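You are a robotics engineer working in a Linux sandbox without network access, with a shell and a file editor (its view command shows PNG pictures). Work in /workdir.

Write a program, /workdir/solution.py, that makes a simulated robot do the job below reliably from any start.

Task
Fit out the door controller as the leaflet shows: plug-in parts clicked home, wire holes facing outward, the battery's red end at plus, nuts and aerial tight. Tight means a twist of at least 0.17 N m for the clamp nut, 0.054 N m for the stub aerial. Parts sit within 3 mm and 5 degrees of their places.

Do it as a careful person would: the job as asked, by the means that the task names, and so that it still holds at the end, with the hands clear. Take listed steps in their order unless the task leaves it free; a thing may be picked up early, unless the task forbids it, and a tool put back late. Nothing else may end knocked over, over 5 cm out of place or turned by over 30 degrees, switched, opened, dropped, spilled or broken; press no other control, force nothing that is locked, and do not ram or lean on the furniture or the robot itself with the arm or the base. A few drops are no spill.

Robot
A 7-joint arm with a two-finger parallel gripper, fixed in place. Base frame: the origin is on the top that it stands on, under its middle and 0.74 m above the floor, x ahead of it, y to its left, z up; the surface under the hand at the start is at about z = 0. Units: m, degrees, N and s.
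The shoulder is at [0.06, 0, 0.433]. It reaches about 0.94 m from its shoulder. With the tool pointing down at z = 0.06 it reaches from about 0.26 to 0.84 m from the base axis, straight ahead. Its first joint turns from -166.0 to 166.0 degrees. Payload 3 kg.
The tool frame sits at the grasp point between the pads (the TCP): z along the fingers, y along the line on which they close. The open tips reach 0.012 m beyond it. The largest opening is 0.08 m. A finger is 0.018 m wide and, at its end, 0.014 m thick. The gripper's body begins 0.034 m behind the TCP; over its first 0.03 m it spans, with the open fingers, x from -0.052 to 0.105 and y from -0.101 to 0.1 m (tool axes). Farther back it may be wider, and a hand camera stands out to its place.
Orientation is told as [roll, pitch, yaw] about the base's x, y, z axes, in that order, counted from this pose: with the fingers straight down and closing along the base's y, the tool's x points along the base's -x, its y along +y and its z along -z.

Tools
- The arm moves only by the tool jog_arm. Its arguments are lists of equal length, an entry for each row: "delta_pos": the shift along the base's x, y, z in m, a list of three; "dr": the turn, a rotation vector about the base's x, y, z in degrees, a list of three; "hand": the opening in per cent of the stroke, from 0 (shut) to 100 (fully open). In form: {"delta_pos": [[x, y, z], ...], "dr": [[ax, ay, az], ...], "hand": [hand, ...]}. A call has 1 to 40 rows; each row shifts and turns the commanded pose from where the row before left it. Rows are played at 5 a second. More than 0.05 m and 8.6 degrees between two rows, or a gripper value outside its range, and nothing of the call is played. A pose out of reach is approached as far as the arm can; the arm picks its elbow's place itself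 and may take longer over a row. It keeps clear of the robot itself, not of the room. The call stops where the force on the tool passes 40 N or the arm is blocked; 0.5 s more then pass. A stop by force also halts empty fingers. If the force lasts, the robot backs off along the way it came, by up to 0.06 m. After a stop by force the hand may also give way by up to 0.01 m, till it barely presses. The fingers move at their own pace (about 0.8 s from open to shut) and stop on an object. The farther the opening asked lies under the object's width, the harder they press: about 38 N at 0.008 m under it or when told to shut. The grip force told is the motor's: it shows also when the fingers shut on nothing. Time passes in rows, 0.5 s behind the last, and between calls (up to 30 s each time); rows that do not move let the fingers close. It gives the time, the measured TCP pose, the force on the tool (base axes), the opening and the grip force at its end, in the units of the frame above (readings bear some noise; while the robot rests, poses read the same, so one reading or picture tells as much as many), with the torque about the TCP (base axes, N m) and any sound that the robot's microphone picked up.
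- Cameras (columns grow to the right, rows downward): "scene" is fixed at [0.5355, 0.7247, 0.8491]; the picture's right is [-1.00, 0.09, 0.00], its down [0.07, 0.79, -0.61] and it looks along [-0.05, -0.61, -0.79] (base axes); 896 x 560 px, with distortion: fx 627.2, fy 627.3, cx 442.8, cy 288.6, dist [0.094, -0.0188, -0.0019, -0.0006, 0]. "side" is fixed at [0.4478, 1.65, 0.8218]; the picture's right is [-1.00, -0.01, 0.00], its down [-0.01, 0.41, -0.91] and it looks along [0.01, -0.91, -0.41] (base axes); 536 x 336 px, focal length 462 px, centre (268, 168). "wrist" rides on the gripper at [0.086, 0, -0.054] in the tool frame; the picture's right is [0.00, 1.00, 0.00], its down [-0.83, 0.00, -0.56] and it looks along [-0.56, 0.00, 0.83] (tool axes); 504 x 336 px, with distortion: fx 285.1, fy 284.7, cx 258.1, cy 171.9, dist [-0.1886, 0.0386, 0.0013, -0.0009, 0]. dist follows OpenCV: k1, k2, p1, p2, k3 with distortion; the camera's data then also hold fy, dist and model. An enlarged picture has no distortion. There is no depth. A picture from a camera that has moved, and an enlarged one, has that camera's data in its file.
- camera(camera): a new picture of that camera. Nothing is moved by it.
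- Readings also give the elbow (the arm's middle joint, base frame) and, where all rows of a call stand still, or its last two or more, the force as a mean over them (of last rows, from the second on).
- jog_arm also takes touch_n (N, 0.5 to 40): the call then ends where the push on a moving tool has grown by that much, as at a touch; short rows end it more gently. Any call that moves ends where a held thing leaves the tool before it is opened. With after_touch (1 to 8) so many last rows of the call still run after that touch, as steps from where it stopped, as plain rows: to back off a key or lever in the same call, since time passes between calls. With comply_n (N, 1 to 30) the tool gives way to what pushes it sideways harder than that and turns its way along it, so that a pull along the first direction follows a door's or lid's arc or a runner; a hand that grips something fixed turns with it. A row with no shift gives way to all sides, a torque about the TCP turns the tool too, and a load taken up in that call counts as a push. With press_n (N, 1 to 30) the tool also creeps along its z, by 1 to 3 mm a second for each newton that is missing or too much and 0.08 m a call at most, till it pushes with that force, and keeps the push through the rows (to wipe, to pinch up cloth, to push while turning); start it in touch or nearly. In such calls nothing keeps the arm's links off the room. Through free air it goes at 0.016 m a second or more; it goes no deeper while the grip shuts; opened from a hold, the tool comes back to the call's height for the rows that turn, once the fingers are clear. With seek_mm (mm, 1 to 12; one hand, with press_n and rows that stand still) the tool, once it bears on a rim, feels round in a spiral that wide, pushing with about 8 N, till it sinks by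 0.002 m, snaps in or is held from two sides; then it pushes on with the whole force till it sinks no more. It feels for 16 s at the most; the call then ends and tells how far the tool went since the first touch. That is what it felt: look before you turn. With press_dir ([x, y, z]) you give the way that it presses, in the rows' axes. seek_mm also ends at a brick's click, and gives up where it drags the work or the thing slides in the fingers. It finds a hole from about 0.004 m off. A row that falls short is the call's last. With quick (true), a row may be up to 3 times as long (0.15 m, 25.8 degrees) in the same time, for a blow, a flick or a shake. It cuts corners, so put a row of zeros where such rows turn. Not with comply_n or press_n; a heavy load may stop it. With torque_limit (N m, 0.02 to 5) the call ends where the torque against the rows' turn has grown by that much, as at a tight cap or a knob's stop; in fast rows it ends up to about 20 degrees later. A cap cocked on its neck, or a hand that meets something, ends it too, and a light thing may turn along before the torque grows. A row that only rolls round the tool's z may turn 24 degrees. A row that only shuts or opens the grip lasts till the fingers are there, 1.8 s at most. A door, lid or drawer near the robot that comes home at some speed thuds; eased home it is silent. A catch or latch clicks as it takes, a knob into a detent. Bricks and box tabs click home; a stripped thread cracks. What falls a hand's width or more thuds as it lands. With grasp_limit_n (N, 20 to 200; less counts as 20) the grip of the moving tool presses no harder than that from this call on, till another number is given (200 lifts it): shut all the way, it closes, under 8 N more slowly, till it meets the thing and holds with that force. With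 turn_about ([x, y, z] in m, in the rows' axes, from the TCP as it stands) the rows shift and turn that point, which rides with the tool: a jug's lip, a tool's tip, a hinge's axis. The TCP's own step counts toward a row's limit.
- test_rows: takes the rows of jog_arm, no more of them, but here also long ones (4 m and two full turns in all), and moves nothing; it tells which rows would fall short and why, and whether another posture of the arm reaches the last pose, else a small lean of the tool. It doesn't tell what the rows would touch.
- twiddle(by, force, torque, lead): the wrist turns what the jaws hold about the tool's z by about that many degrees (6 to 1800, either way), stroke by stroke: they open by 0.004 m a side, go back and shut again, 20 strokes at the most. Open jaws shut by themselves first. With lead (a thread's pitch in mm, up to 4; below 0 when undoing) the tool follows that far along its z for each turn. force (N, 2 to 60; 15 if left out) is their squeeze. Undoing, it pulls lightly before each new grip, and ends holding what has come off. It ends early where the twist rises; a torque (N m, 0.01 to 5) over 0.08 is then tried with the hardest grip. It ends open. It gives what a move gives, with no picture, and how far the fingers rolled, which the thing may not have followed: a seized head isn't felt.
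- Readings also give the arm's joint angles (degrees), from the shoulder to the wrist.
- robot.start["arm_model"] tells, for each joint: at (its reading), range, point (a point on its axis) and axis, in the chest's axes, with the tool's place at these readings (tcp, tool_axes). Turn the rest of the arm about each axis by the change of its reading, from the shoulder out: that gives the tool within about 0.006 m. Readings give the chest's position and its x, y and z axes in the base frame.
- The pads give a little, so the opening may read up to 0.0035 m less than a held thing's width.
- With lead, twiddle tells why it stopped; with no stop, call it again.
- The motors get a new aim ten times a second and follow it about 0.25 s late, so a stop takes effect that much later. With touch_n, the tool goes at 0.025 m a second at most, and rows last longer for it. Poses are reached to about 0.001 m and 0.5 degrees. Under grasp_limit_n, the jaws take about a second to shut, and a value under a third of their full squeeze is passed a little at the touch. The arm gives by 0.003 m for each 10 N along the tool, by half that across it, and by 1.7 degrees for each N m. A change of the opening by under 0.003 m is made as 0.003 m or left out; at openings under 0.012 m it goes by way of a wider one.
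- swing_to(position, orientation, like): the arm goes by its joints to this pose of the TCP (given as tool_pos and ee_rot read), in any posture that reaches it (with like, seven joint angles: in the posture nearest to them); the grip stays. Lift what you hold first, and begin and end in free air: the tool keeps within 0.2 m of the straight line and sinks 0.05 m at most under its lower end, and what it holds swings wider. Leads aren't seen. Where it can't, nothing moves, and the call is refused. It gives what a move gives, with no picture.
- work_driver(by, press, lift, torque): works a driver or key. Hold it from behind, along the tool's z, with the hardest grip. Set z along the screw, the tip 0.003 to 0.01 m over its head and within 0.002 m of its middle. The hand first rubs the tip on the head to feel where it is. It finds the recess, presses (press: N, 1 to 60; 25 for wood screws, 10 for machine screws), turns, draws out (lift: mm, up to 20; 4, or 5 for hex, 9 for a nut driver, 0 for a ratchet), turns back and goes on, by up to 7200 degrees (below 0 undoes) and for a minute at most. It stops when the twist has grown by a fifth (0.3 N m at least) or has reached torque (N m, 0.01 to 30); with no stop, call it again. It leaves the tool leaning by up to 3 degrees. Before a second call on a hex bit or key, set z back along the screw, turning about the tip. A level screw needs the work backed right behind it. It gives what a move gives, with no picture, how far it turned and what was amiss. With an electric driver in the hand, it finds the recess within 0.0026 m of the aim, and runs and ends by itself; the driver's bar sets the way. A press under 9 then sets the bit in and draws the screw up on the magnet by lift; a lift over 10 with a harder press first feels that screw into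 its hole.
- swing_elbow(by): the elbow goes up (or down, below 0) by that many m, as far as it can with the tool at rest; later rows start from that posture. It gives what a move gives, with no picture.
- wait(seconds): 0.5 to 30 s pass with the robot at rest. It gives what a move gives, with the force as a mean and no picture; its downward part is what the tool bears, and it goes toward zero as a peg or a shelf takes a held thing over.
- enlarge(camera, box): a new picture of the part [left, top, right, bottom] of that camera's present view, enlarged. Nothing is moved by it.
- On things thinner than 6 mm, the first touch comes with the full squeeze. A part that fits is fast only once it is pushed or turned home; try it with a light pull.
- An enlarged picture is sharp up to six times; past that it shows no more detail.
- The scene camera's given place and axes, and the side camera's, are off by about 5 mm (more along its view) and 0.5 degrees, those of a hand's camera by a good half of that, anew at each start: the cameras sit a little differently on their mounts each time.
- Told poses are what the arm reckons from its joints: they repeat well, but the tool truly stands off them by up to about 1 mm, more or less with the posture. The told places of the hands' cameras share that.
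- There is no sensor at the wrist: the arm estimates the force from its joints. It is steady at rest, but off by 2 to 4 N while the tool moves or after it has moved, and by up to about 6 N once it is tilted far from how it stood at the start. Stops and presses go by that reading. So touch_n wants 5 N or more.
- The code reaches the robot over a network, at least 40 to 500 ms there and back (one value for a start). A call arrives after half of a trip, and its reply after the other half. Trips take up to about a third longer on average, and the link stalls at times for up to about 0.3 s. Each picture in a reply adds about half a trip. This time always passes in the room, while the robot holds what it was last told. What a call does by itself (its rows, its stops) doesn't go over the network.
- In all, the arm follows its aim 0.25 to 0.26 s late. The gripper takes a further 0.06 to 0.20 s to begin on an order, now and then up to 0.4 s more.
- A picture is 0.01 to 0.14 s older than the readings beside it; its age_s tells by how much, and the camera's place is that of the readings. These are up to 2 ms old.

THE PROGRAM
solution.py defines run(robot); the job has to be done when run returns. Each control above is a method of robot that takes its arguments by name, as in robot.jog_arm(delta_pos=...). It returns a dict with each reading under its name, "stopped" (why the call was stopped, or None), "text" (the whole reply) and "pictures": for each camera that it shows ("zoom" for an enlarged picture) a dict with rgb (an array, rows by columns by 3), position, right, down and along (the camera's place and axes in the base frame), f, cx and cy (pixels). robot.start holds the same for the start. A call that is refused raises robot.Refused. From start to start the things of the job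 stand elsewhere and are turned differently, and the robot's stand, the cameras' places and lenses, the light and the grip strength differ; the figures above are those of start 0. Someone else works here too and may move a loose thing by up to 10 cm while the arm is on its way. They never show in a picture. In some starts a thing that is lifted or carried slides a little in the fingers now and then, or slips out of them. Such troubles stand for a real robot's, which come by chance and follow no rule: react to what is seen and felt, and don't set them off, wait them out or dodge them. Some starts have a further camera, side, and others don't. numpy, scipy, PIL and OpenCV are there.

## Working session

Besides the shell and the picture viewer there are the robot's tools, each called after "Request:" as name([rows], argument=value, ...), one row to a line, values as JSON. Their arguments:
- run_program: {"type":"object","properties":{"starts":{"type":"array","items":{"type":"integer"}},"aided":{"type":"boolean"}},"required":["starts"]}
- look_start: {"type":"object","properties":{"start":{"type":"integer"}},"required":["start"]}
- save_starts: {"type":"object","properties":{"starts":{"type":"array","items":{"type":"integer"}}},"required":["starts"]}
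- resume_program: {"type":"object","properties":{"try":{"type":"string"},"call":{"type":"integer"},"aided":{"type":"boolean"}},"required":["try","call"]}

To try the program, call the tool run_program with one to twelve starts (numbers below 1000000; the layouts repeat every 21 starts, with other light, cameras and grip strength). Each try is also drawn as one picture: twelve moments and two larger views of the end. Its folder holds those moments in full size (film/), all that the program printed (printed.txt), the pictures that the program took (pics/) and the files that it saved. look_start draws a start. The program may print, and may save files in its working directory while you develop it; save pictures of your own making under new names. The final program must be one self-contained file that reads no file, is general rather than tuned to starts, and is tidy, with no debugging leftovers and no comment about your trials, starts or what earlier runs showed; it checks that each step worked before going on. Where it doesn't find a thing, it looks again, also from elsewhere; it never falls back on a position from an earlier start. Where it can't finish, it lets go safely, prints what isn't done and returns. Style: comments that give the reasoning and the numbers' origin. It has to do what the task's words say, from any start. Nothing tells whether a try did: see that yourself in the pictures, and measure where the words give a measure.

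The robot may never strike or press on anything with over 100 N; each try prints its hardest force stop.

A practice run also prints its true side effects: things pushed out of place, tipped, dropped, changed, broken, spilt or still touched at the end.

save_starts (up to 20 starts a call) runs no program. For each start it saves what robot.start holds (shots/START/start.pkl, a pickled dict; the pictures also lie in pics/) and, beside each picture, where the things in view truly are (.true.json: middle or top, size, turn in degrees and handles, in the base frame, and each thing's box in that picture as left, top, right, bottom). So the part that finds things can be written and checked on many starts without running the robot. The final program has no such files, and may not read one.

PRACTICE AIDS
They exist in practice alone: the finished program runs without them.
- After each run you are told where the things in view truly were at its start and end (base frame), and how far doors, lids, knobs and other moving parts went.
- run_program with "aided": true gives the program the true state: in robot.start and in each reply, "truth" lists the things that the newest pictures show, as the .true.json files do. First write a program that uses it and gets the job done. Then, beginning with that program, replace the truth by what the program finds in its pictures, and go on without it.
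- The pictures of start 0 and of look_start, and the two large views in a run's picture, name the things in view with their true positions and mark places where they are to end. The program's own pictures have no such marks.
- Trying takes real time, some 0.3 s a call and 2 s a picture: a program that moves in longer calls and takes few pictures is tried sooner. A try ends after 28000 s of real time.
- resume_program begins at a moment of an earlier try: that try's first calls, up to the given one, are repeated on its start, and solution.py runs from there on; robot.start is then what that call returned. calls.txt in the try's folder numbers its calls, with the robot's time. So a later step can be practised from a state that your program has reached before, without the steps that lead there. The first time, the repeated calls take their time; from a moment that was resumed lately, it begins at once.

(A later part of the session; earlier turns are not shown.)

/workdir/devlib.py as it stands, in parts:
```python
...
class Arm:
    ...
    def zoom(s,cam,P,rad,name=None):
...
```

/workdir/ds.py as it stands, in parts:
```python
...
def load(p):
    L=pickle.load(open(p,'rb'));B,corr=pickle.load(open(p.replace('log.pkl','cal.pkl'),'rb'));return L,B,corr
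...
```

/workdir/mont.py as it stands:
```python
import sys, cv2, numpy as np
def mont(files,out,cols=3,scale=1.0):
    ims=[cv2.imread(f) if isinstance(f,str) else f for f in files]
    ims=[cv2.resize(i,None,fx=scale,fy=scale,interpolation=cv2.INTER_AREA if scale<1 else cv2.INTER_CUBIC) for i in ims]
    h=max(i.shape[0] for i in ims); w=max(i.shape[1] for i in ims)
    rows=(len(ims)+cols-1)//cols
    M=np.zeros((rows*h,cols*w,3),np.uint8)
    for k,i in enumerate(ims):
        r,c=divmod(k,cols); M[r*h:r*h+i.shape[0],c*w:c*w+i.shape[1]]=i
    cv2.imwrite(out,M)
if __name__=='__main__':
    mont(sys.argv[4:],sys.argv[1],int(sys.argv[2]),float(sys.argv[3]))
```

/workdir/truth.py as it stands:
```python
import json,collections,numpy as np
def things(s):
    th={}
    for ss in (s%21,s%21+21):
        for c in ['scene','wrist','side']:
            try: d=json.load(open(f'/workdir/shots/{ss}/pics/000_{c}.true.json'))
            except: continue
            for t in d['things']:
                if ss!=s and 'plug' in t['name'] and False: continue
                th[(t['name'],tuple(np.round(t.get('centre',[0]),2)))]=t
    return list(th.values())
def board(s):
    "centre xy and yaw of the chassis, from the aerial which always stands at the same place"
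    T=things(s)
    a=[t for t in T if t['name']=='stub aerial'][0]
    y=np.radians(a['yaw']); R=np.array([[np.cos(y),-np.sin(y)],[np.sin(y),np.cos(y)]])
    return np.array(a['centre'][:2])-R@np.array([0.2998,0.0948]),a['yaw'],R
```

View /workdir/v/m1.png

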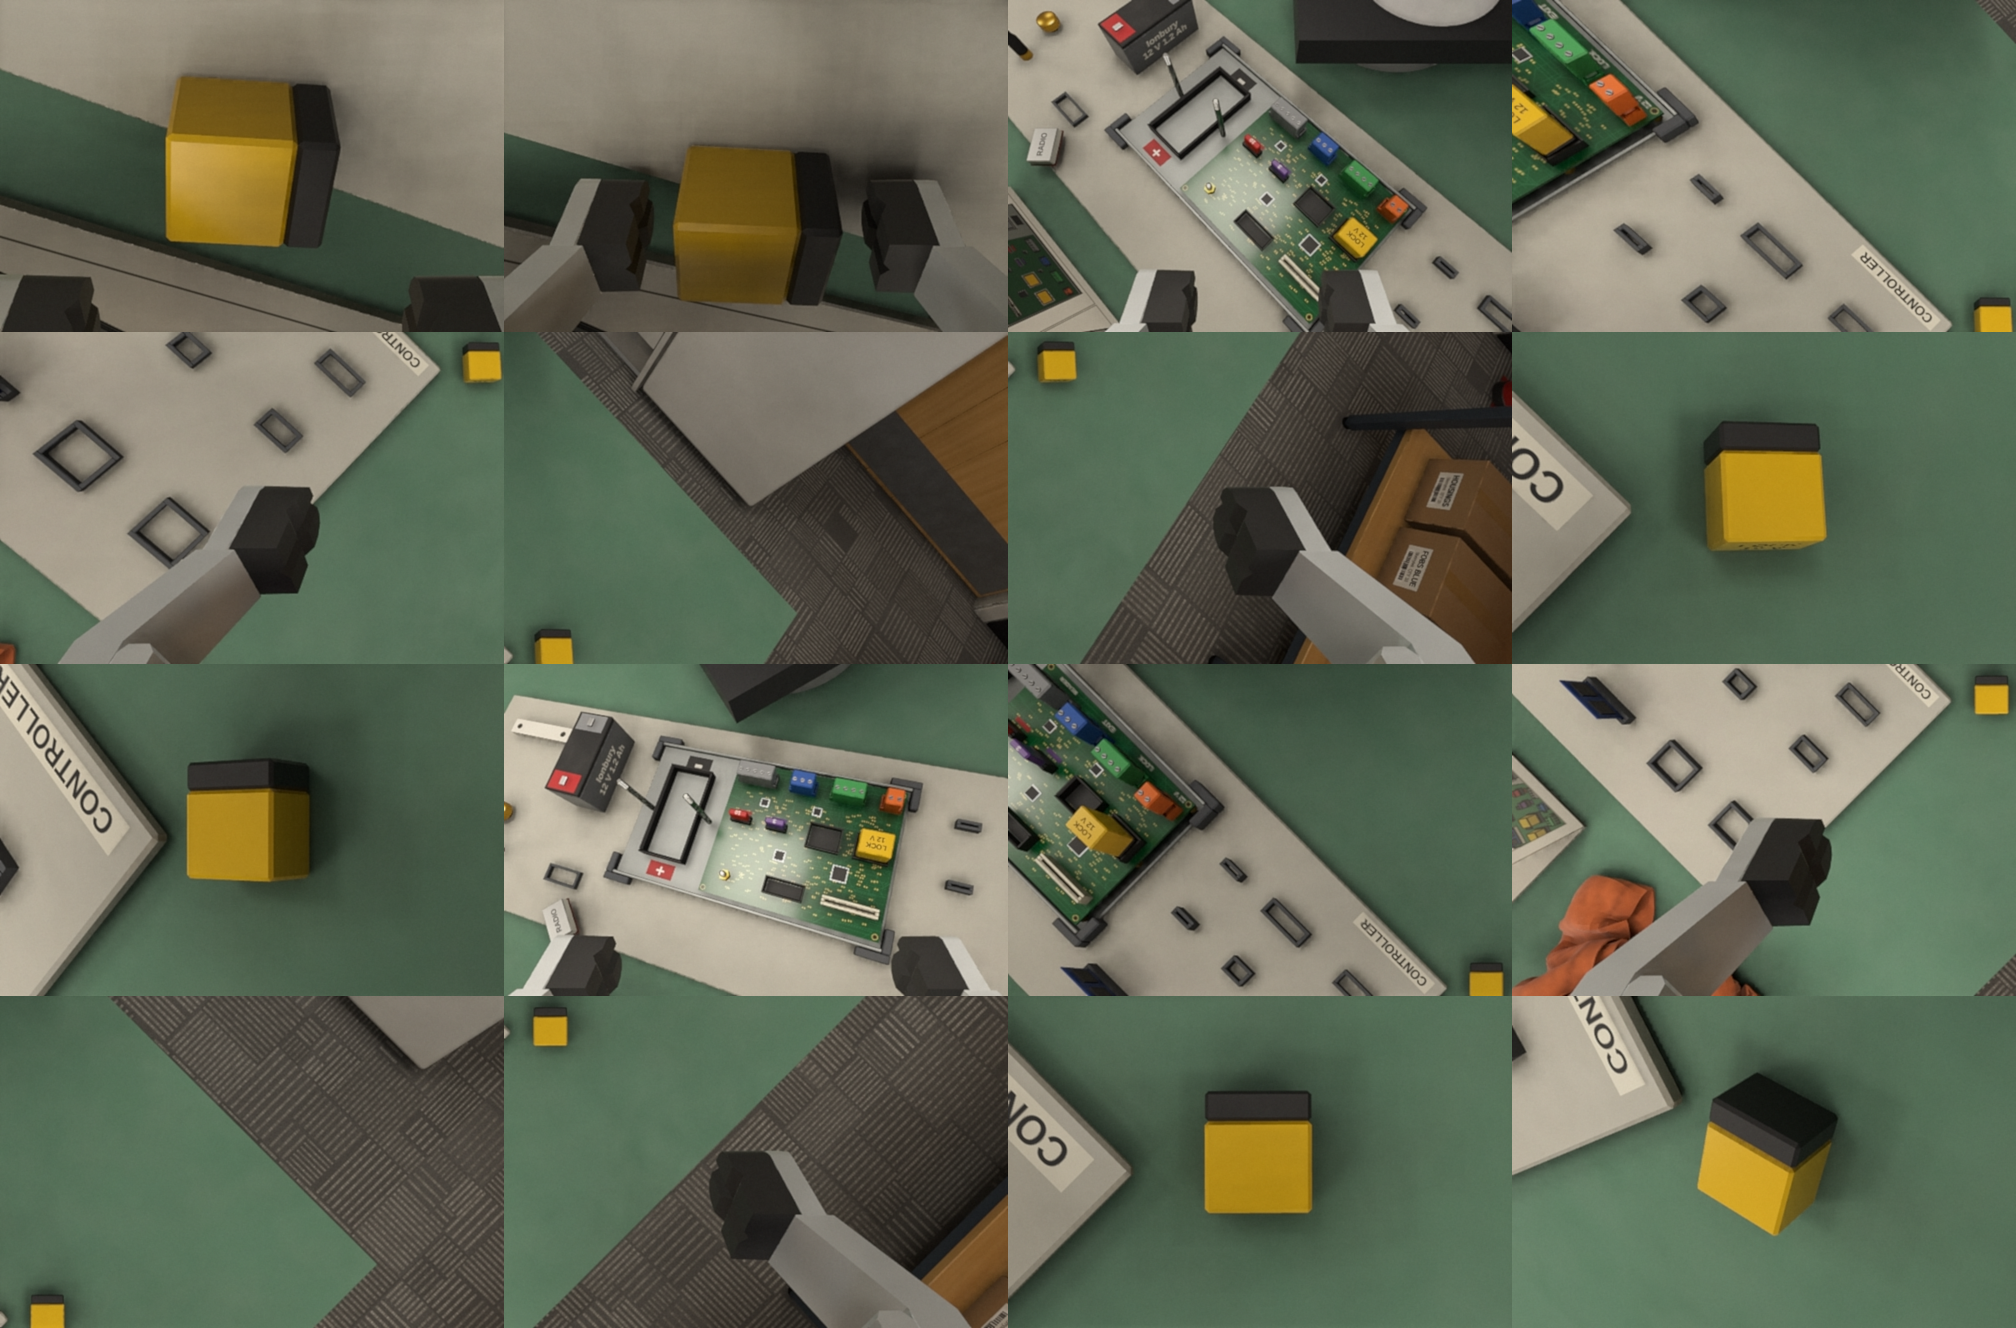

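```bash
cd /workdir; python3 - <<'E'
import glob,json,numpy as np
from mont import mont
fs=sorted(glob.glob('runs/027_start211/pics/*zoom.png'),key=lambda f:int(f.split('/')[-1].split('_')[0]))
sel=[]
for f in fs:
    j=json.load(open(f.replace('.png','.json')));n=int(f.split('/')[-1].split('_')[0])
    p,a=np.array(j['position']),np.array(j['along'])
    g=p+a*(0.012-p[2])/a[2]
    if n<330 and np.hypot(*(g[:2]-[0.172,0.243]))<0.05 and p[2]<0.3: sel.append(f);print(n,j['position'],j['along'],j['f'])
mont(sel[:16],'v/m1.png',4)
E
cat src/f_arm.py | sed -n 1,192p
```

```text
122 [0.2308, 0.3463, 0.1915] [-0.2757, -0.4711, -0.8379] 1095.4
124 [0.3395, 0.145, 0.2023] [-0.6132, 0.3507, -0.7078] 1375.6
258 [0.2663, 0.2542, 0.1316] [-0.6317, -0.1448, -0.7615] 1048.8
262 [0.2664, 0.2547, 0.0675] [-0.6326, -0.1434, -0.7611] 651.9
277 [0.2111, 0.1781, 0.2136] [-0.1702, 0.2982, -0.9392] 830.0
279 [0.1357, 0.3088, 0.2143] [0.1704, -0.298, -0.9392] 837.8


# ---------------------------------------------------------------- moving and taking pictures

class Trouble(Exception):
    """A step did not go as planned."""


class Slipped(Trouble):
    """The part has left the fingers."""


class Stuck(Trouble):
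    """No move is known that would help."""


STROKE = 0.08
GIVE = 0.3 * MM  # how far the arm gives along the tool for each newton
# The battery's 5 N and the force reading's error make up to 9 N at rest and 14 N on the move; the chassis lifts at 16 N.
BURDEN, PULL = 10.5, 15


class Arm:
    """The robot's controls in terms of poses, with the latest readings.

    T is the TCP's measured pose; aim is the commanded one, which rows start from. T wanders round it by some tenths of a mm.
    """

    def __init__(self, robot):
        self.robot, self.joints = robot, Joints(robot.start)
        self.load, self.clicked = np.zeros((0, 3)), False
        self.read(robot.start)
        self.asked = self.opening
        lens = robot.start['pictures']['wrist']
        self.lens = np.array([[lens['f'], 0, lens['cx']], [0, lens.get('fy', lens['f']), lens['cy']], [0, 0, 1]])
        self.distortion, self.frame = np.array(lens.get('dist', np.zeros(5)), float), np.array(lens['rgb'].shape[1::-1])
        self.mount = inv(self.T) @ self.told_camera(lens)
        self.correction = pose()

    @staticmethod
    def told_camera(picture):
        U, _, V = np.linalg.svd(np.array([picture['right'], picture['down'], picture['along']]).T)
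        return pose(picture['position'], U @ V)

    def read(self, reply, aim=None):
        """Takes in the reply to a move that was aimed at a pose. Gives why it ended early, or an empty text."""
        self.T = pose(reply['tool_pos'], Rotation.from_euler('xyz', reply['ee_rot'], degrees=True).as_matrix() @ DOWN)
        self.q, self.opening, self.burden = np.array(reply['joint angles']), reply['opening'], -reply['ft_force'][2]
        self.clicked |= 'snap' in str(reply.get('heard'))
        self.stopped = reply.get('stopped') or 'out of reach' * ('out of reach' in reply.get('text', ''))
        self.aim = self.T if self.stopped or aim is None else aim
        if len(self.load) and self.asked == 0 and ('left the tool' in self.stopped or self.opening < 0.002):
            raise Slipped('the part slipped out of the fingers')
        return self.stopped

    def slide(self, T, speed=0.025, **options):
        """A straight move at the opening last asked for. Gives why it ended early, or an empty text."""
        start, step = self.aim, difference(T, self.aim)
        # Five rows a second, and at most 6 degrees in a row.
        count = int(np.clip(np.ceil(max(np.linalg.norm(step[:3]) * 5 / speed, np.degrees(np.linalg.norm(step[3:])) / 6)), 1, 40))
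        self.read(self.robot.jog_arm(delta_pos=[(step[:3] / count).tolist()] * count, dr=[np.degrees(step[3:] / count).tolist()] * count,
                                     hand=[float(np.clip(100 * self.asked / STROKE, 0, 100))] * count, **options), T)
        if 'as much as was asked' in self.stopped and step[:3].any():
            # After a touch the commanded pose stays on the line, as far along as the tool got.
            self.aim = nudged(start, step * ((self.T - start)[:3, 3] @ step[:3]) / (step[:3] @ step[:3]))
        return self.stopped

    def jaws(self, opening):
        self.asked = opening
        self.slide(self.aim)

    def sink(self, T, force, speed=0.025):
        """Feels its way down to T. Gives the height that is left."""
        left = np.inf
        # The estimated force can mistake the joints' friction for a touch, but hardly twice at one height.
        for _ in range(4):
            before, stopped = left, self.slide(T, speed, touch_n=force)
            left = self.T[2, 3] - T[2, 3]
            if not stopped or left < MM or before - left < 0.7 * MM:
                break
        return left

    def push(self, T, force):
        """Presses down towards T with about that force, and eases off again. Gives the height that is left."""
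        # A stop comes 0.3 s late; at 8 mm/s that is 8 N more.
        if not self.slide(shifted(T, -Z * (MM + force * GIVE)), 0.008, touch_n=min(force, 40)):
            left = self.T[2, 3] - T[2, 3]
            self.slide(shifted(self.aim, Z * (self.T[2, 3] - self.aim[2, 3])), 0.05)
            return left
        return self.T[2, 3] - T[2, 3]

    def outline(self):
        """Points of the fingers and of what they hold, in the tool's frame."""
        return np.vstack([fingers(self.opening, FINGER_SKIN[::2]), self.load])

    def headroom(self, room, T):
        """How far the hand has to rise from T to be well over everything."""
        return 0.024 - room.gap(T[None], np.vstack([HAND_SKIN, self.outline()]), 15)[0]

    def lift(self, height):
        """Straight up. Tells whether the hand got there; it tries twice, since a single jolt in the force means nothing."""
        T = shifted(self.aim, Z * height)
        for _ in range(2):
            if self.slide(T, touch_n=PULL) in ('', 'out of reach') or self.burden > BURDEN:
                return self.burden <= BURDEN
        return False

    def rise(self, room, least=0.0):
        """Up by `least`, or as far as it takes to be well over everything."""
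        height = max(least, self.headroom(room, self.T))
        if height > 0.004 and not self.lift(height):
            raise Trouble('the hand is held back')

    def swing(self, T, q, halvings=3):
        angles = Rotation.from_matrix(T[:3, :3] @ DOWN).as_euler('xyz', degrees=True)
        try:
            self.read(self.robot.swing_to(position=T[:3, 3].tolist(), orientation=angles.tolist(), like=q.tolist()), T)
        except self.robot.Refused:
            # A long swing past the straight wrist is refused. So it goes the same way in halves, and at last in a straight line.
            if halvings:
                half = (self.q + q) / 2
                self.swing(self.joints.chain(half)[0], half, halvings - 1)
                self.swing(T, q, halvings - 1)
            else:
                self.slide(T, 0.06)
        if self.stopped:
            raise Trouble(f'stopped on the way: {self.stopped}')

    def travel(self, room, T, q):
        """Through free air to the TCP pose T, in the posture q. Tells whether there is a way."""
        self.rise(room)
        way = room.low_route(self.q, q, self.outline()) if len(self.load) else None
        if way is None:
            way = room.route(self.q, q, self.outline())
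        if way is not None:
            for posture in [leg for ends in zip([self.q, *way], way) for leg in self.joints.legs(*ends)][:-1]:
                self.swing(self.joints.chain(posture)[0], posture)
            self.swing(T, q)
        return way is not None

    def pixel(self, point):
        """Where a point lies in the wrist camera's raw picture, and its distance along the view."""
        c = apply(inv(self.T @ self.mount @ self.correction), point)
        if c[2] < 0.02 or np.hypot(c[0], c[1]) > 1.3 * c[2]:
            return np.full(2, -1.0), c[2]
        return cv2.projectPoints(c[None], np.zeros(3), np.zeros(3), self.lens, self.distortion)[0].ravel(), c[2]

    def photo(self, point, radius):
        """An enlarged picture of a ball round a point."""
        centre, distance = self.pixel(point)
        # Past six times an enlargement shows no more.
        size = self.frame * np.clip(2 * radius * self.lens[1, 1] / max(distance, 0.02) / self.frame[1], 1 / 6, 1)
        return self.enlarge(np.clip(centre - size / 2, 0, self.frame - size), size)

    def quarters(self):
        """All that the wrist camera sees, in four pictures that overlap a little."""
        return [self.enlarge(0.46 * self.frame * corner, 0.54 * self.frame) for corner in itertools.product((0, 1), repeat=2)]

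    def enlarge(self, corner, size):
        box = np.r_[corner, corner + size].round().astype(int).tolist()
        picture = self.robot.enlarge(camera='wrist', box=box)['pictures']['zoom']
        # The robot counts pixels from the picture's corner, this program from the first pixel's middle.
        view = View(picture['rgb'], picture['f'], [picture['cx'] - 0.5, picture['cy'] - 0.5], self.told_camera(picture))
        view.told, view.T = view.T, view.T @ self.correction
        # The arm goes on settling by up to 1 mm after a move, so the camera's pose is the newest news of the tool's.
        self.T = view.told @ inv(self.mount)
        view.blockers = [(FINGER, self.T @ side @ pose(Y * self.opening / 2)) for side in TWO_WAYS]
        return view

    def look_at(self, room, point, distance, earlier=(), apart_by=35.0, steepest=45.0, rolls=()):
        """Brings the wrist camera to face a point, from a direction at least `apart_by` degrees from the `earlier` ones.

        rolls are earlier directions of the picture's right, which the new one has to differ from. Tells whether it got there.
        """
        rays = [Z] + [turn(Z, a) @ turn(Y, tilt) @ Z for tilt in (20, 33, 45) if tilt <= steepest for a in range(0, 360, 30)]
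        rays = np.array([r for r in rays if all(r @ unit(e) < np.cos(np.radians(apart_by)) for e in earlier)]).reshape(-1, 3)
        cameras = []
        for far in distance * np.array([1.0, 1.25, 1.6]):
            # What stands beside the point must not hide the point's surroundings either.
            round_it = point + 0.015 * np.array([Z / 2, X, Y, -X, -Y])[:, None]
            clear = room.in_sight(point + far * rays, round_it).sum(0)
            for ray in rays[clear >= max(clear.max(initial=0) - 1, 2)]:
                right = unit(np.cross(Y, ray))
                facing = np.c_[right, np.cross(-ray, right), -ray]
                cameras += [pose(point + far * ray, facing @ spin(2, roll)) for roll in range(0, 360, 30)]
        cameras = np.array([c for c in cameras if all(c[:3, 0] @ r < 0.55 for r in rolls)]).reshape(-1, 4, 4)
        T = cameras @ inv(self.mount)
        free = (room.gap(T, np.vstack([HAND_OUTLINE, FLANGE.corners, fingers(STROKE, FINGER.corners), self.load]), 15) > 0.04) & (T[:, 2, 2] < -0.4)
        T, cameras = T[free], cameras[free]
        q, cost = room.reach(T, self.q, 15.0)
        cost += 1.2 * (np.linalg.norm(cameras[:, :3, 3] - point, axis=1) / distance - 1)
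        return any(self.travel(room, T[k], q[k]) for k in np.argsort(cost)[:6] if np.isfinite(cost[k]))
```

View /workdir/v/m1.png

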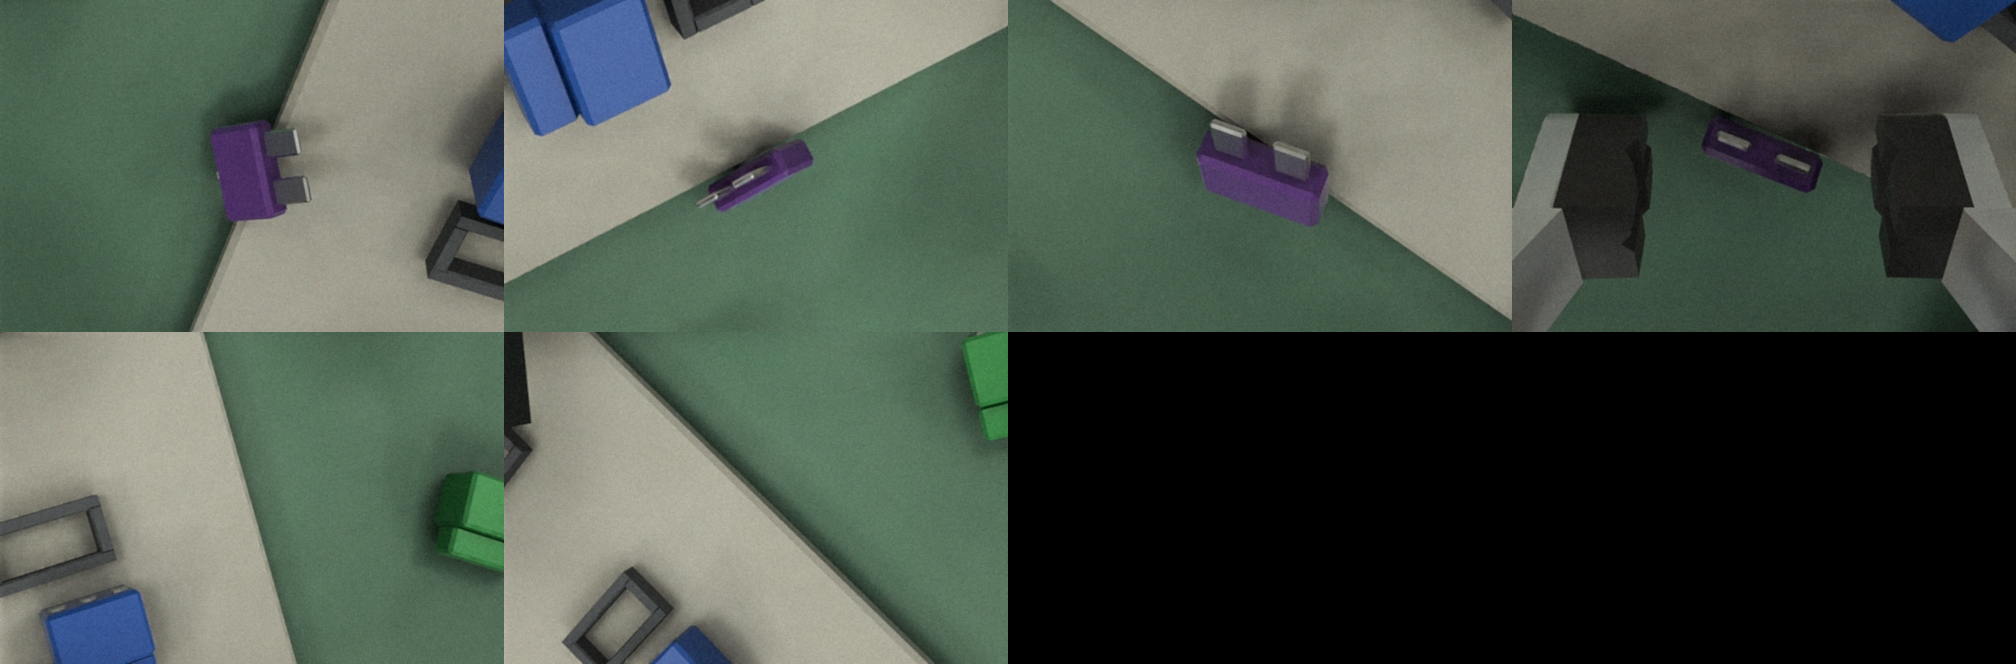

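```bash
cd /workdir; python3 - <<'E'
import glob,json,numpy as np,cv2
from mont import mont
fs=sorted(glob.glob('runs/027_start211/pics/*zoom.png'),key=lambda f:int(f.split('/')[-1].split('_')[0]))
sel=[f for f in fs if 263<=int(f.split('/')[-1].split('_')[0])<=276]
print(sel)
# purple blobs in all later pictures
hits=[]
for f in fs:
    n=int(f.split('/')[-1].split('_')[0])
    if n<263: continue
    im=cv2.GaussianBlur(cv2.imread(f),(0,0),1).astype(float)+4;b,g,r=im[...,0],im[...,1],im[...,2]
    m=(b/g>1.45)&(r/g>1.25)&(b>r*0.95)&(b>25)
    if m.sum()>15:
        j=json.load(open(f.replace('.png','.json')));v,u=np.nonzero(m);u,v=np.median(u),np.median(v)
        ray=np.array(j['along'])+np.array(j['right'])*(u-j['cx'])/j['f']+np.array(j['down'])*(v-j['cy'])/j['f'];p=np.array(j['position'])
        hits.append((n,int(m.sum()),int(u),int(v),(p+ray*(0.005-p[2])/ray[2]).round(3)[:2].tolist()))
print(len(hits));print(hits[:60])
mont(sel[:8],'v/m1.png',4)
E
ls runs/027_start211/film
```

```text
['runs/027_start211/pics/268_zoom.png', 'runs/027_start211/pics/272_zoom.png', 'runs/027_start211/pics/273_zoom.png', 'runs/027_start211/pics/274_zoom.png', 'runs/027_start211/pics/275_zoom.png']
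23
[(275, 150, 219, 280, [-0.036, 0.547]), (287, 121, 278, 5, [0.018, 0.593]), (293, 227, 93, 38, [0.011, 0.392]), (305, 56, 369, 227, [0.057, 0.178]), (326, 1036, 439, 65, [0.423, -0.033]), (329, 1338, 450, 208, [0.418, -0.046]), (349, 183, 352, 130, [-0.014, 0.618]), (366, 327, 483, 119, [-0.086, 0.636]), (448, 1039, 490, 24, [0.435, -0.047]), (449, 171, 337, 135, [0.431, -0.044]), (527, 162, 391, 11, [0.436, -0.05]), (530, 278, 428, 101, [0.439, -0.051]), (531, 390, 444, 229, [0.44, -0.051]), (854, 76, 493, 7, [0.408, -0.042]), (977, 62, 68, 131, [0.418, -0.043]), (1054, 108, 162, 67, [0.42, -0.046]), (1247, 216, 371, 140, [-0.028, 0.588]), (1268, 28, 208, 146, [0.423, -0.041]), (1277, 171, 497, 164, [0.702, 0.458]), (1282, 92, 481, 328, [-0.075, 0.685]), (1283, 288, 490, 48, [-0.069, 0.689]), (1316, 337, 456, 90, [-0.032, 0.656]), (1344, 917, 452, 212, [0.829, 0.388])]
00_0s.png
01_51s.png
02_118s.png
03_196s.png
04_314s.png
05_494s.png
06_796s.png
07_982s.png
08_1215s.png
09_1496s.png
10_1941s.png
11_2439s.png
```

View /workdir/v/m1.png

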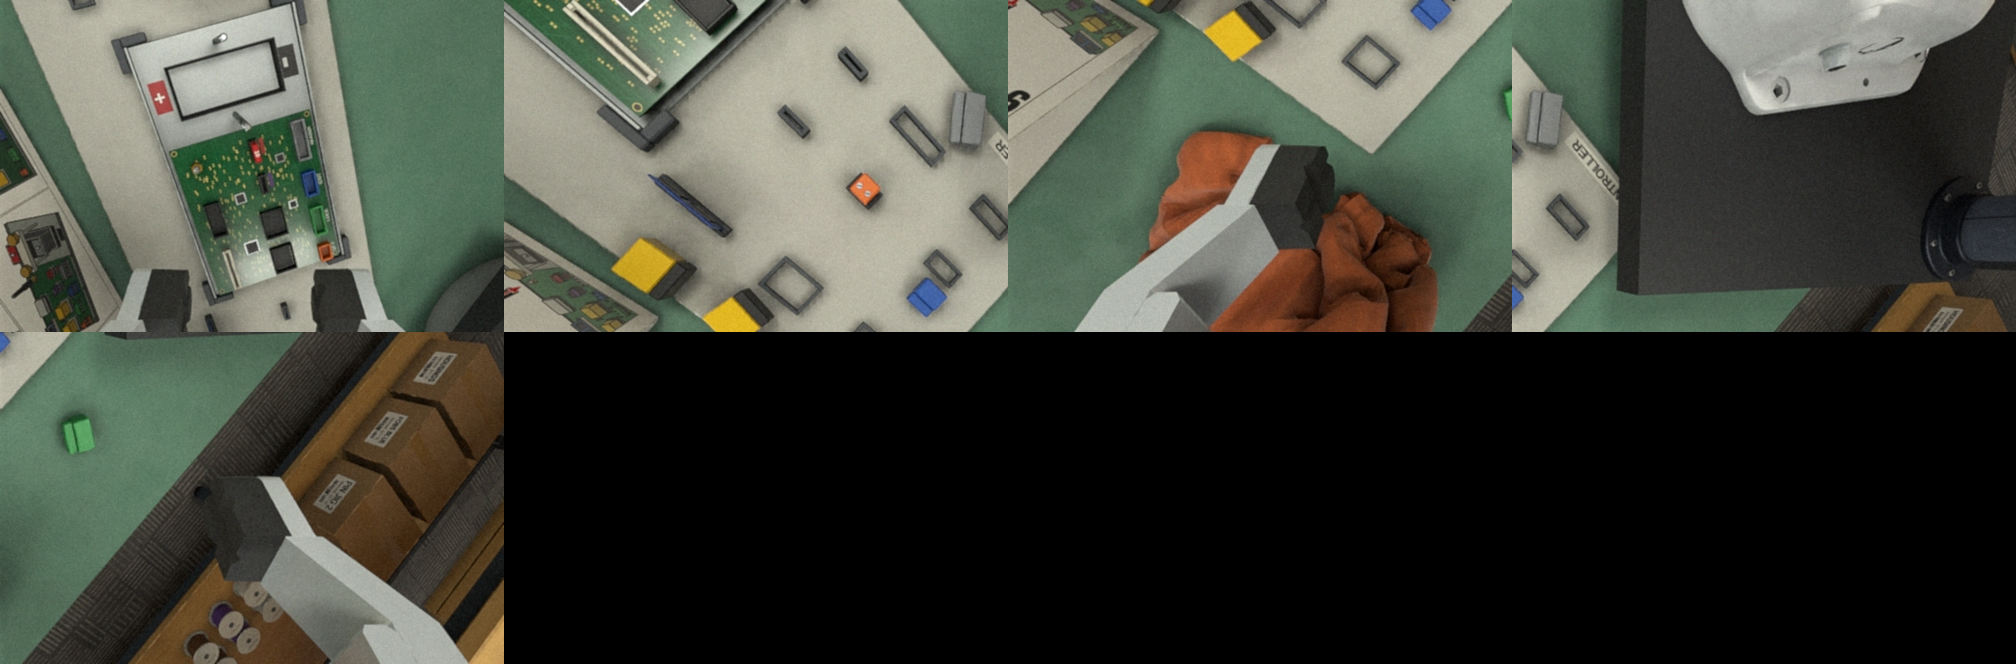

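```bash
cd /workdir; python3 - <<'E'
import cv2,numpy as np
ims=[]
for n in (305,293):
    im=cv2.imread(f'runs/027_start211/pics/{n}_zoom.png');ims.append(cv2.resize(im,None,fx=2,fy=2,interpolation=cv2.INTER_CUBIC))
a=np.hstack(ims)
f=cv2.imread('runs/027_start211/film/11_2439s.png');print(f.shape)
f=cv2.resize(f,(a.shape[1],int(f.shape[0]*a.shape[1]/f.shape[1])),interpolation=cv2.INTER_CUBIC)[200:900]
cv2.imwrite('v/m1.png',np.vstack([a,f]))
E
cat runs/027_start211/pics/305_zoom.json
```

```text
(400, 640, 3)
{"position": [0.2309, 0.4338, 0.3878], "right": [-0.053, 0.9552, -0.2911], "down": [0.9838, -0.0001, -0.1794], "along": [-0.1715, -0.2959, -0.9397], "f": 407.3, "cx": 477.4, "cy": 316.7, "age_s": 0.02}
```

View /workdir/v/m1.png

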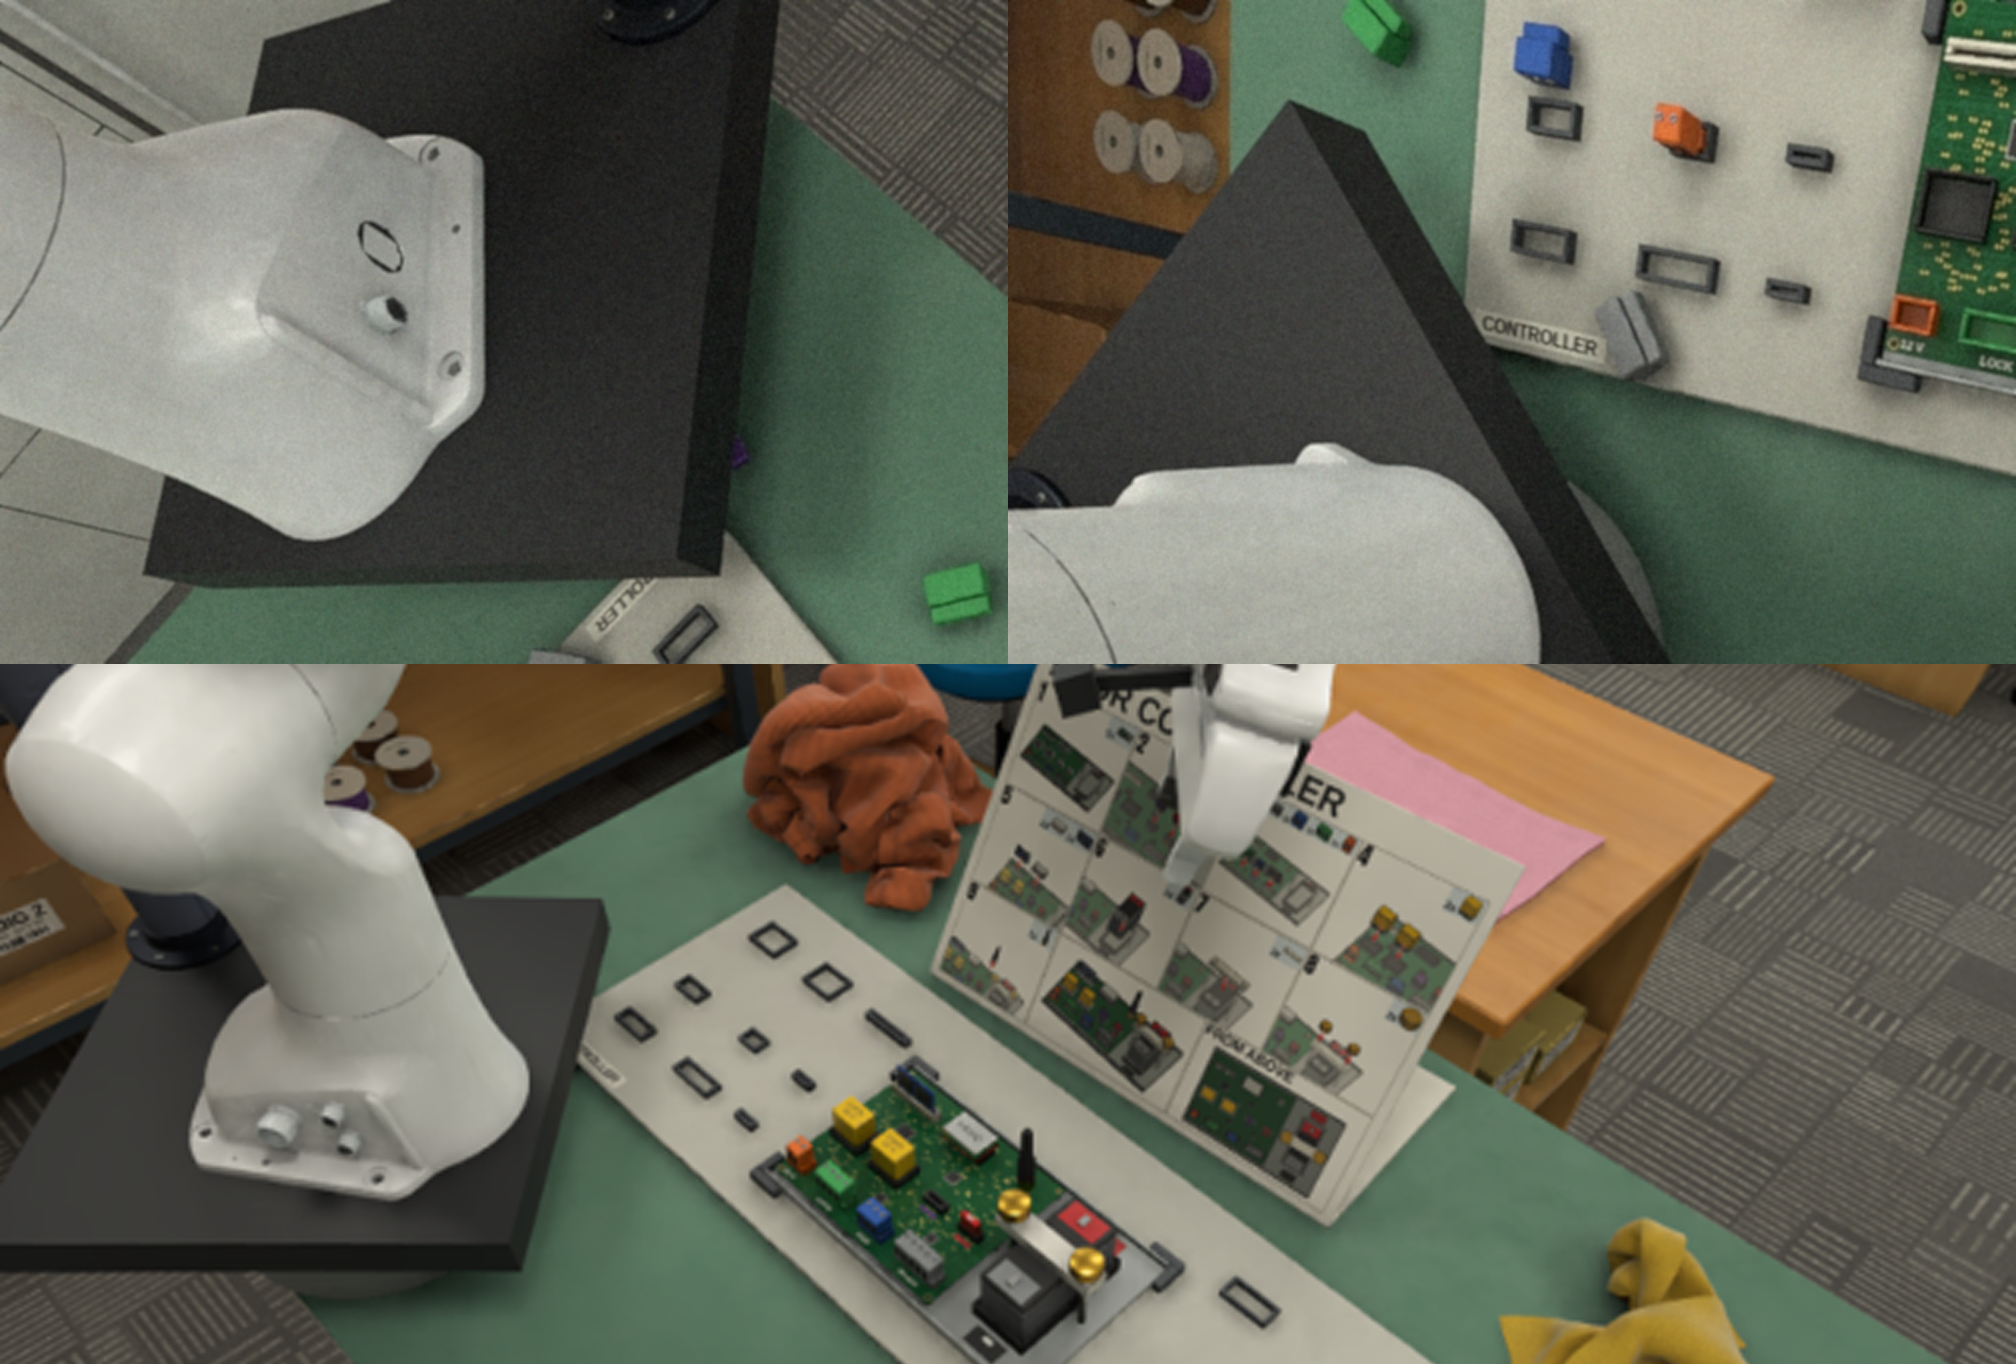

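```bash
cd /workdir; cat t91.py; cat ds.py | head -60; ls runs/025_start1 | head -40; cat dbg.py | cut -c1-220 | sed -n 1,58p
```

```text
from ds import *
import sys
np.set_printoptions(precision=3,suppress=True,linewidth=200)
for n in sys.argv[1:]:
    S=state('runs/025_start'+n+'.pkz');b=mkbench(S);part=b.parts[S['index']];t=time.time()
    m=snatch(part,b.room([part]),b.room(),[]);print(n,part.kind.name,m and (m.width,m.opening,m.grasp[:3,3]*1e3,m.hand[2,:3]),round(time.time()-t,1))
from dv import *
from truth import board as tboard, things as tthings
def unpack(d,corr=None):
    v=View(cv2.imdecode(d['jpg'],1),d['f'],d['c'],d['T'] if corr is None else d['told']@corr);v.told=d['told'];v.blockers=[(FINGER,T) for T in d['bl']];return v
def logs(): return sorted(glob.glob('/workdir/runs/01[0-2]_start*/log.pkl'),key=lambda p:int(p.split('start')[1].split('/')[0]))
def num(p): return int(p.split('start')[1].split('/')[0])
KINDS={'red plug-in fuse':RED_FUSE,'purple plug-in fuse':PURPLE_FUSE,'grey terminal plug':GREY_PLUG,'blue terminal plug':BLUE_PLUG,'green terminal plug':GREEN_PLUG,'orange terminal plug':ORANGE_PLUG,'lock relay':RELAY,'radio module':RADIO,'speech card':CARD,'standby battery':BATTERY,'battery clamp':CLAMP,'clamp nut':NUT,'stub aerial':AERIAL}
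def load(p):
    L=pickle.load(open(p,'rb'));B,corr=pickle.load(open(p.replace('log.pkl','cal.pkl'),'rb'));return L,B,corr
def sq(im,n=160): return cv2.resize(im,(n,n),interpolation=cv2.INTER_AREA) if im.size else np.zeros((n,n,3),np.uint8)
import json,zlib
def state(path): return pickle.loads(zlib.decompress(open(path,'rb').read()))
def runview(d,n,corr,opening=.08):
    j=json.load(open(f'{d}/pics/{n:03d}_zoom.json'));j['rgb']=cv2.imread(f'{d}/pics/{n:03d}_zoom.png')[:,:,::-1].copy();v=mkview(j,corr);v.told=campose(j)
    H=v.told@inv(CAMERA);v.blockers=[(FINGER,H@s@pose(Y*opening/2)) for s in TWO_WAYS];return v
def runviews(d,a,b,corr): return [runview(d,n,corr) for n in range(a,b+1) if os.path.exists(f'{d}/pics/{n:03d}_zoom.json')]
class _A: pass
def mkbench(S,n=0):
    b=Bench.__new__(Bench);b.arm=_A();b.arm.joints=Joints(pickle.load(open('/workdir/shots/0/start.pkl','rb')));b.arm.correction=S['corr']
    b.board,b.leaflet,b.white,b.table,b.heap=S['board'],S['leaflet'],S['white'],S['table'],S['heap'];b.parts=[Part(*s) for s in STEPS]
    for p,(T,f) in zip(b.parts,S['parts']): p.T,p.fitted=T,f
    b.bare=Room(b.arm.joints,S['centre'],b.fixed());b.cluttered=Room(b.arm.joints,S['centre'],(),S['heights']);return b
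cal.pkl
calls.txt
d001_study_blue_plug.jpg
d001_study_blue_plug.pkl
d002_study_green_plug.jpg
d002_study_green_plug.pkl
d003_study_purple_fuse.jpg
d003_study_purple_fuse.pkl
d004_study_red_fuse.jpg
d004_study_red_fuse.pkl
d005_study_relay.jpg
d005_study_relay.pkl
d006_study_relay.jpg
d006_study_relay.pkl
d007_study_relay.jpg
d007_study_relay.pkl
d008_study_orange_plug.jpg
d008_study_orange_plug.pkl
d009_study_battery.jpg
d009_study_battery.pkl
d010_study_radio_module.jpg
d010_study_radio_module.pkl
d011_study_grey_plug.jpg
d011_study_grey_plug.pkl
d012_study_battery_clamp.jpg
d012_study_battery_clamp.pkl
d013_study_red_fuse.jpg
d013_study_red_fuse.pkl
d014_study_purple_fuse.jpg
d014_study_purple_fuse.pkl
d015_study_clamp_nut.jpg
d015_study_clamp_nut.pkl
d016_study_clamp_nut.jpg
d016_study_clamp_nut.pkl
d017_study_speech_card.jpg
d017_study_speech_card.pkl
d018_study_speech_card.jpg
d018_study_speech_card.pkl
d019_study_speech_card.jpg
d019_study_speech_card.pkl


# ======== development only: logging wrappers
import pickle,time,os
_out=open('out.txt','w');_t0=time.time();_S={'n':0,'t':0,'img':0}
np.set_printoptions(precision=2,suppress=True,linewidth=200)
def P(*x): print(_S['n'],round(_S['t']),*x,file=_out,flush=True)
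U6=np.array([1e3,1e3,1e3,57.3,57.3,57.3])
def _pack(v): return dict(jpg=cv2.imencode('.png',v.rgb)[1],f=v.f,c=v.centre,T=v.T,told=v.told,bl=[b[1] for b in v.blockers])
def _draw(view,shape,T,bl=()):
    im=(255*(view.rgb/255.)**.7).astype(np.uint8)[:,:,::-1].copy();i=shape.visible(T,view,bl)
    a=view.project(apply(T,shape.points[i]-shape.strokes[i]*.25));b=view.project(apply(T,shape.points[i]+shape.strokes[i]*.25))
    for p,q in zip((a*16).astype(int).tolist(),(b*16).astype(int).tolist()): cv2.line(im,p,q,(255,0,255),1,cv2.LINE_AA,4)
    return im
_tf=open('truth.txt','w')
def _truth(r):
    try:
        t=r.get('truth') or [];t=t['things'] if isinstance(t,dict) else t;key=_S.get('kind','? ?').split()
        for x in t:
            if key[0] in x['name'] and key[-1] in x['name']: print(_S['n'],x['name'],x.get('centre'),x.get('yaw'),x.get('tilt'),x.get('foot_top_z'),file=_tf,flush=True)
    except Exception as e: print(repr(e),file=_tf)
def _save(tag,im,obj=None):
    _S['img']+=1;n=f"d{_S['img']:03d}_{tag}".replace(' ','_');cv2.imwrite(n+'.jpg',im)
    if obj is not None: pickle.dump(obj,open(n+'.pkl','wb'))
    return n[:4]
class _Robot:
    def __init__(s,r): s.r=r;s.start=r.start;s.Refused=r.Refused;s.calls=open('texts.txt','w')
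    def __getattr__(s,k):
        f=getattr(s.r,k)
        def g(**a):
            _S['n']+=1
            if _S['t']>_S.get('cap',3000) and not _S.get('capped'): _S['capped']=1;P('TIME CAP');raise TimeoutError('cap')
            try: r=f(**a)
            except s.Refused as e: P('  REFUSED',k,str(e)[:150],'from',_S.get('q'),a if k=='swing_to' else '');raise
            _S['t']=r.get('time_s',_S['t']);_S['q']=r.get('joint angles');o={x:y for x,y in a.items() if x not in('delta_pos','dr','hand','position','orientation','like','box','camera')}
            if k=='enlarge': _truth(r)
            else:
                print(_S['n'],k,o,np.sum(a.get('delta_pos',[[0]]),0)*1e3,a.get('hand',[''])[-1],r['text'].replace('\n',' | '),file=s.calls,flush=True)
                extra={x:y for x,y in r.items() if x not in('stopped','text','time_s','tool_pos','ee_rot','ft_force','ft_torque','opening','finger_force','joint angles','elbow','pictures','chest position','chest axes','t
                if o or r.get('stopped') or extra: P('   ',k[:3],o,(np.sum(a.get('delta_pos',[[0]]),0)*1e3).round(1),'z',round(r['tool_pos'][2]*1e3,1),'F',r['ft_force'],'o',round(r['opening']*1e3,1),str(r.get('stopped') 
            return r
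        return g
def _wrap(owner,name,after):
    f=owner[name] if isinstance(owner,dict) else getattr(owner,name)
    def g(*a,**k):
        t=time.process_time()
        try: r=f(*a,**k)
        except Trouble as e: P('TROUBLE in',name,e);raise
        if after: after(r,time.process_time()-t,*a,**k)
        return r
    owner.__setitem__(name,g) if isinstance(owner,dict) else setattr(owner,name,g)
_G=globals()
def _a(r,dt,kind,views,white,things,seeds,shifts):
    n=_save('study_'+kind.name,np.hstack([_draw(v,kind.shape,r[0],things)[:,86:418] for v in views]),dict(kind=kind.name,views=[_pack(v) for v in views],T=r[0],white=white,seed=seeds[0],shifts=shifts))
    P('  interpret',n,kind.name,len(views),'score',round(float(r[1])),'lead',round(min(float(r[2]),999)),r[3],(apply(r[0],kind.shape.middle)*1e3).round(1),'up',r[0][2,:3],round(dt,1))
_wrap(_G,'interpret',_a)
def _a(r,dt,shape,T,views,sigmas,prior=None,blockers=()):
    who=__import__('sys')._getframe(2).f_code.co_name
```

Request:
save_starts(starts=[211,217])

```text
shots/211: start.pkl, pics/000_scene.true.json, pics/000_wrist.true.json, pics/000_side.true.json
shots/217: start.pkl, pics/000_scene.true.json, pics/000_wrist.true.json, pics/000_side.true.json
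```

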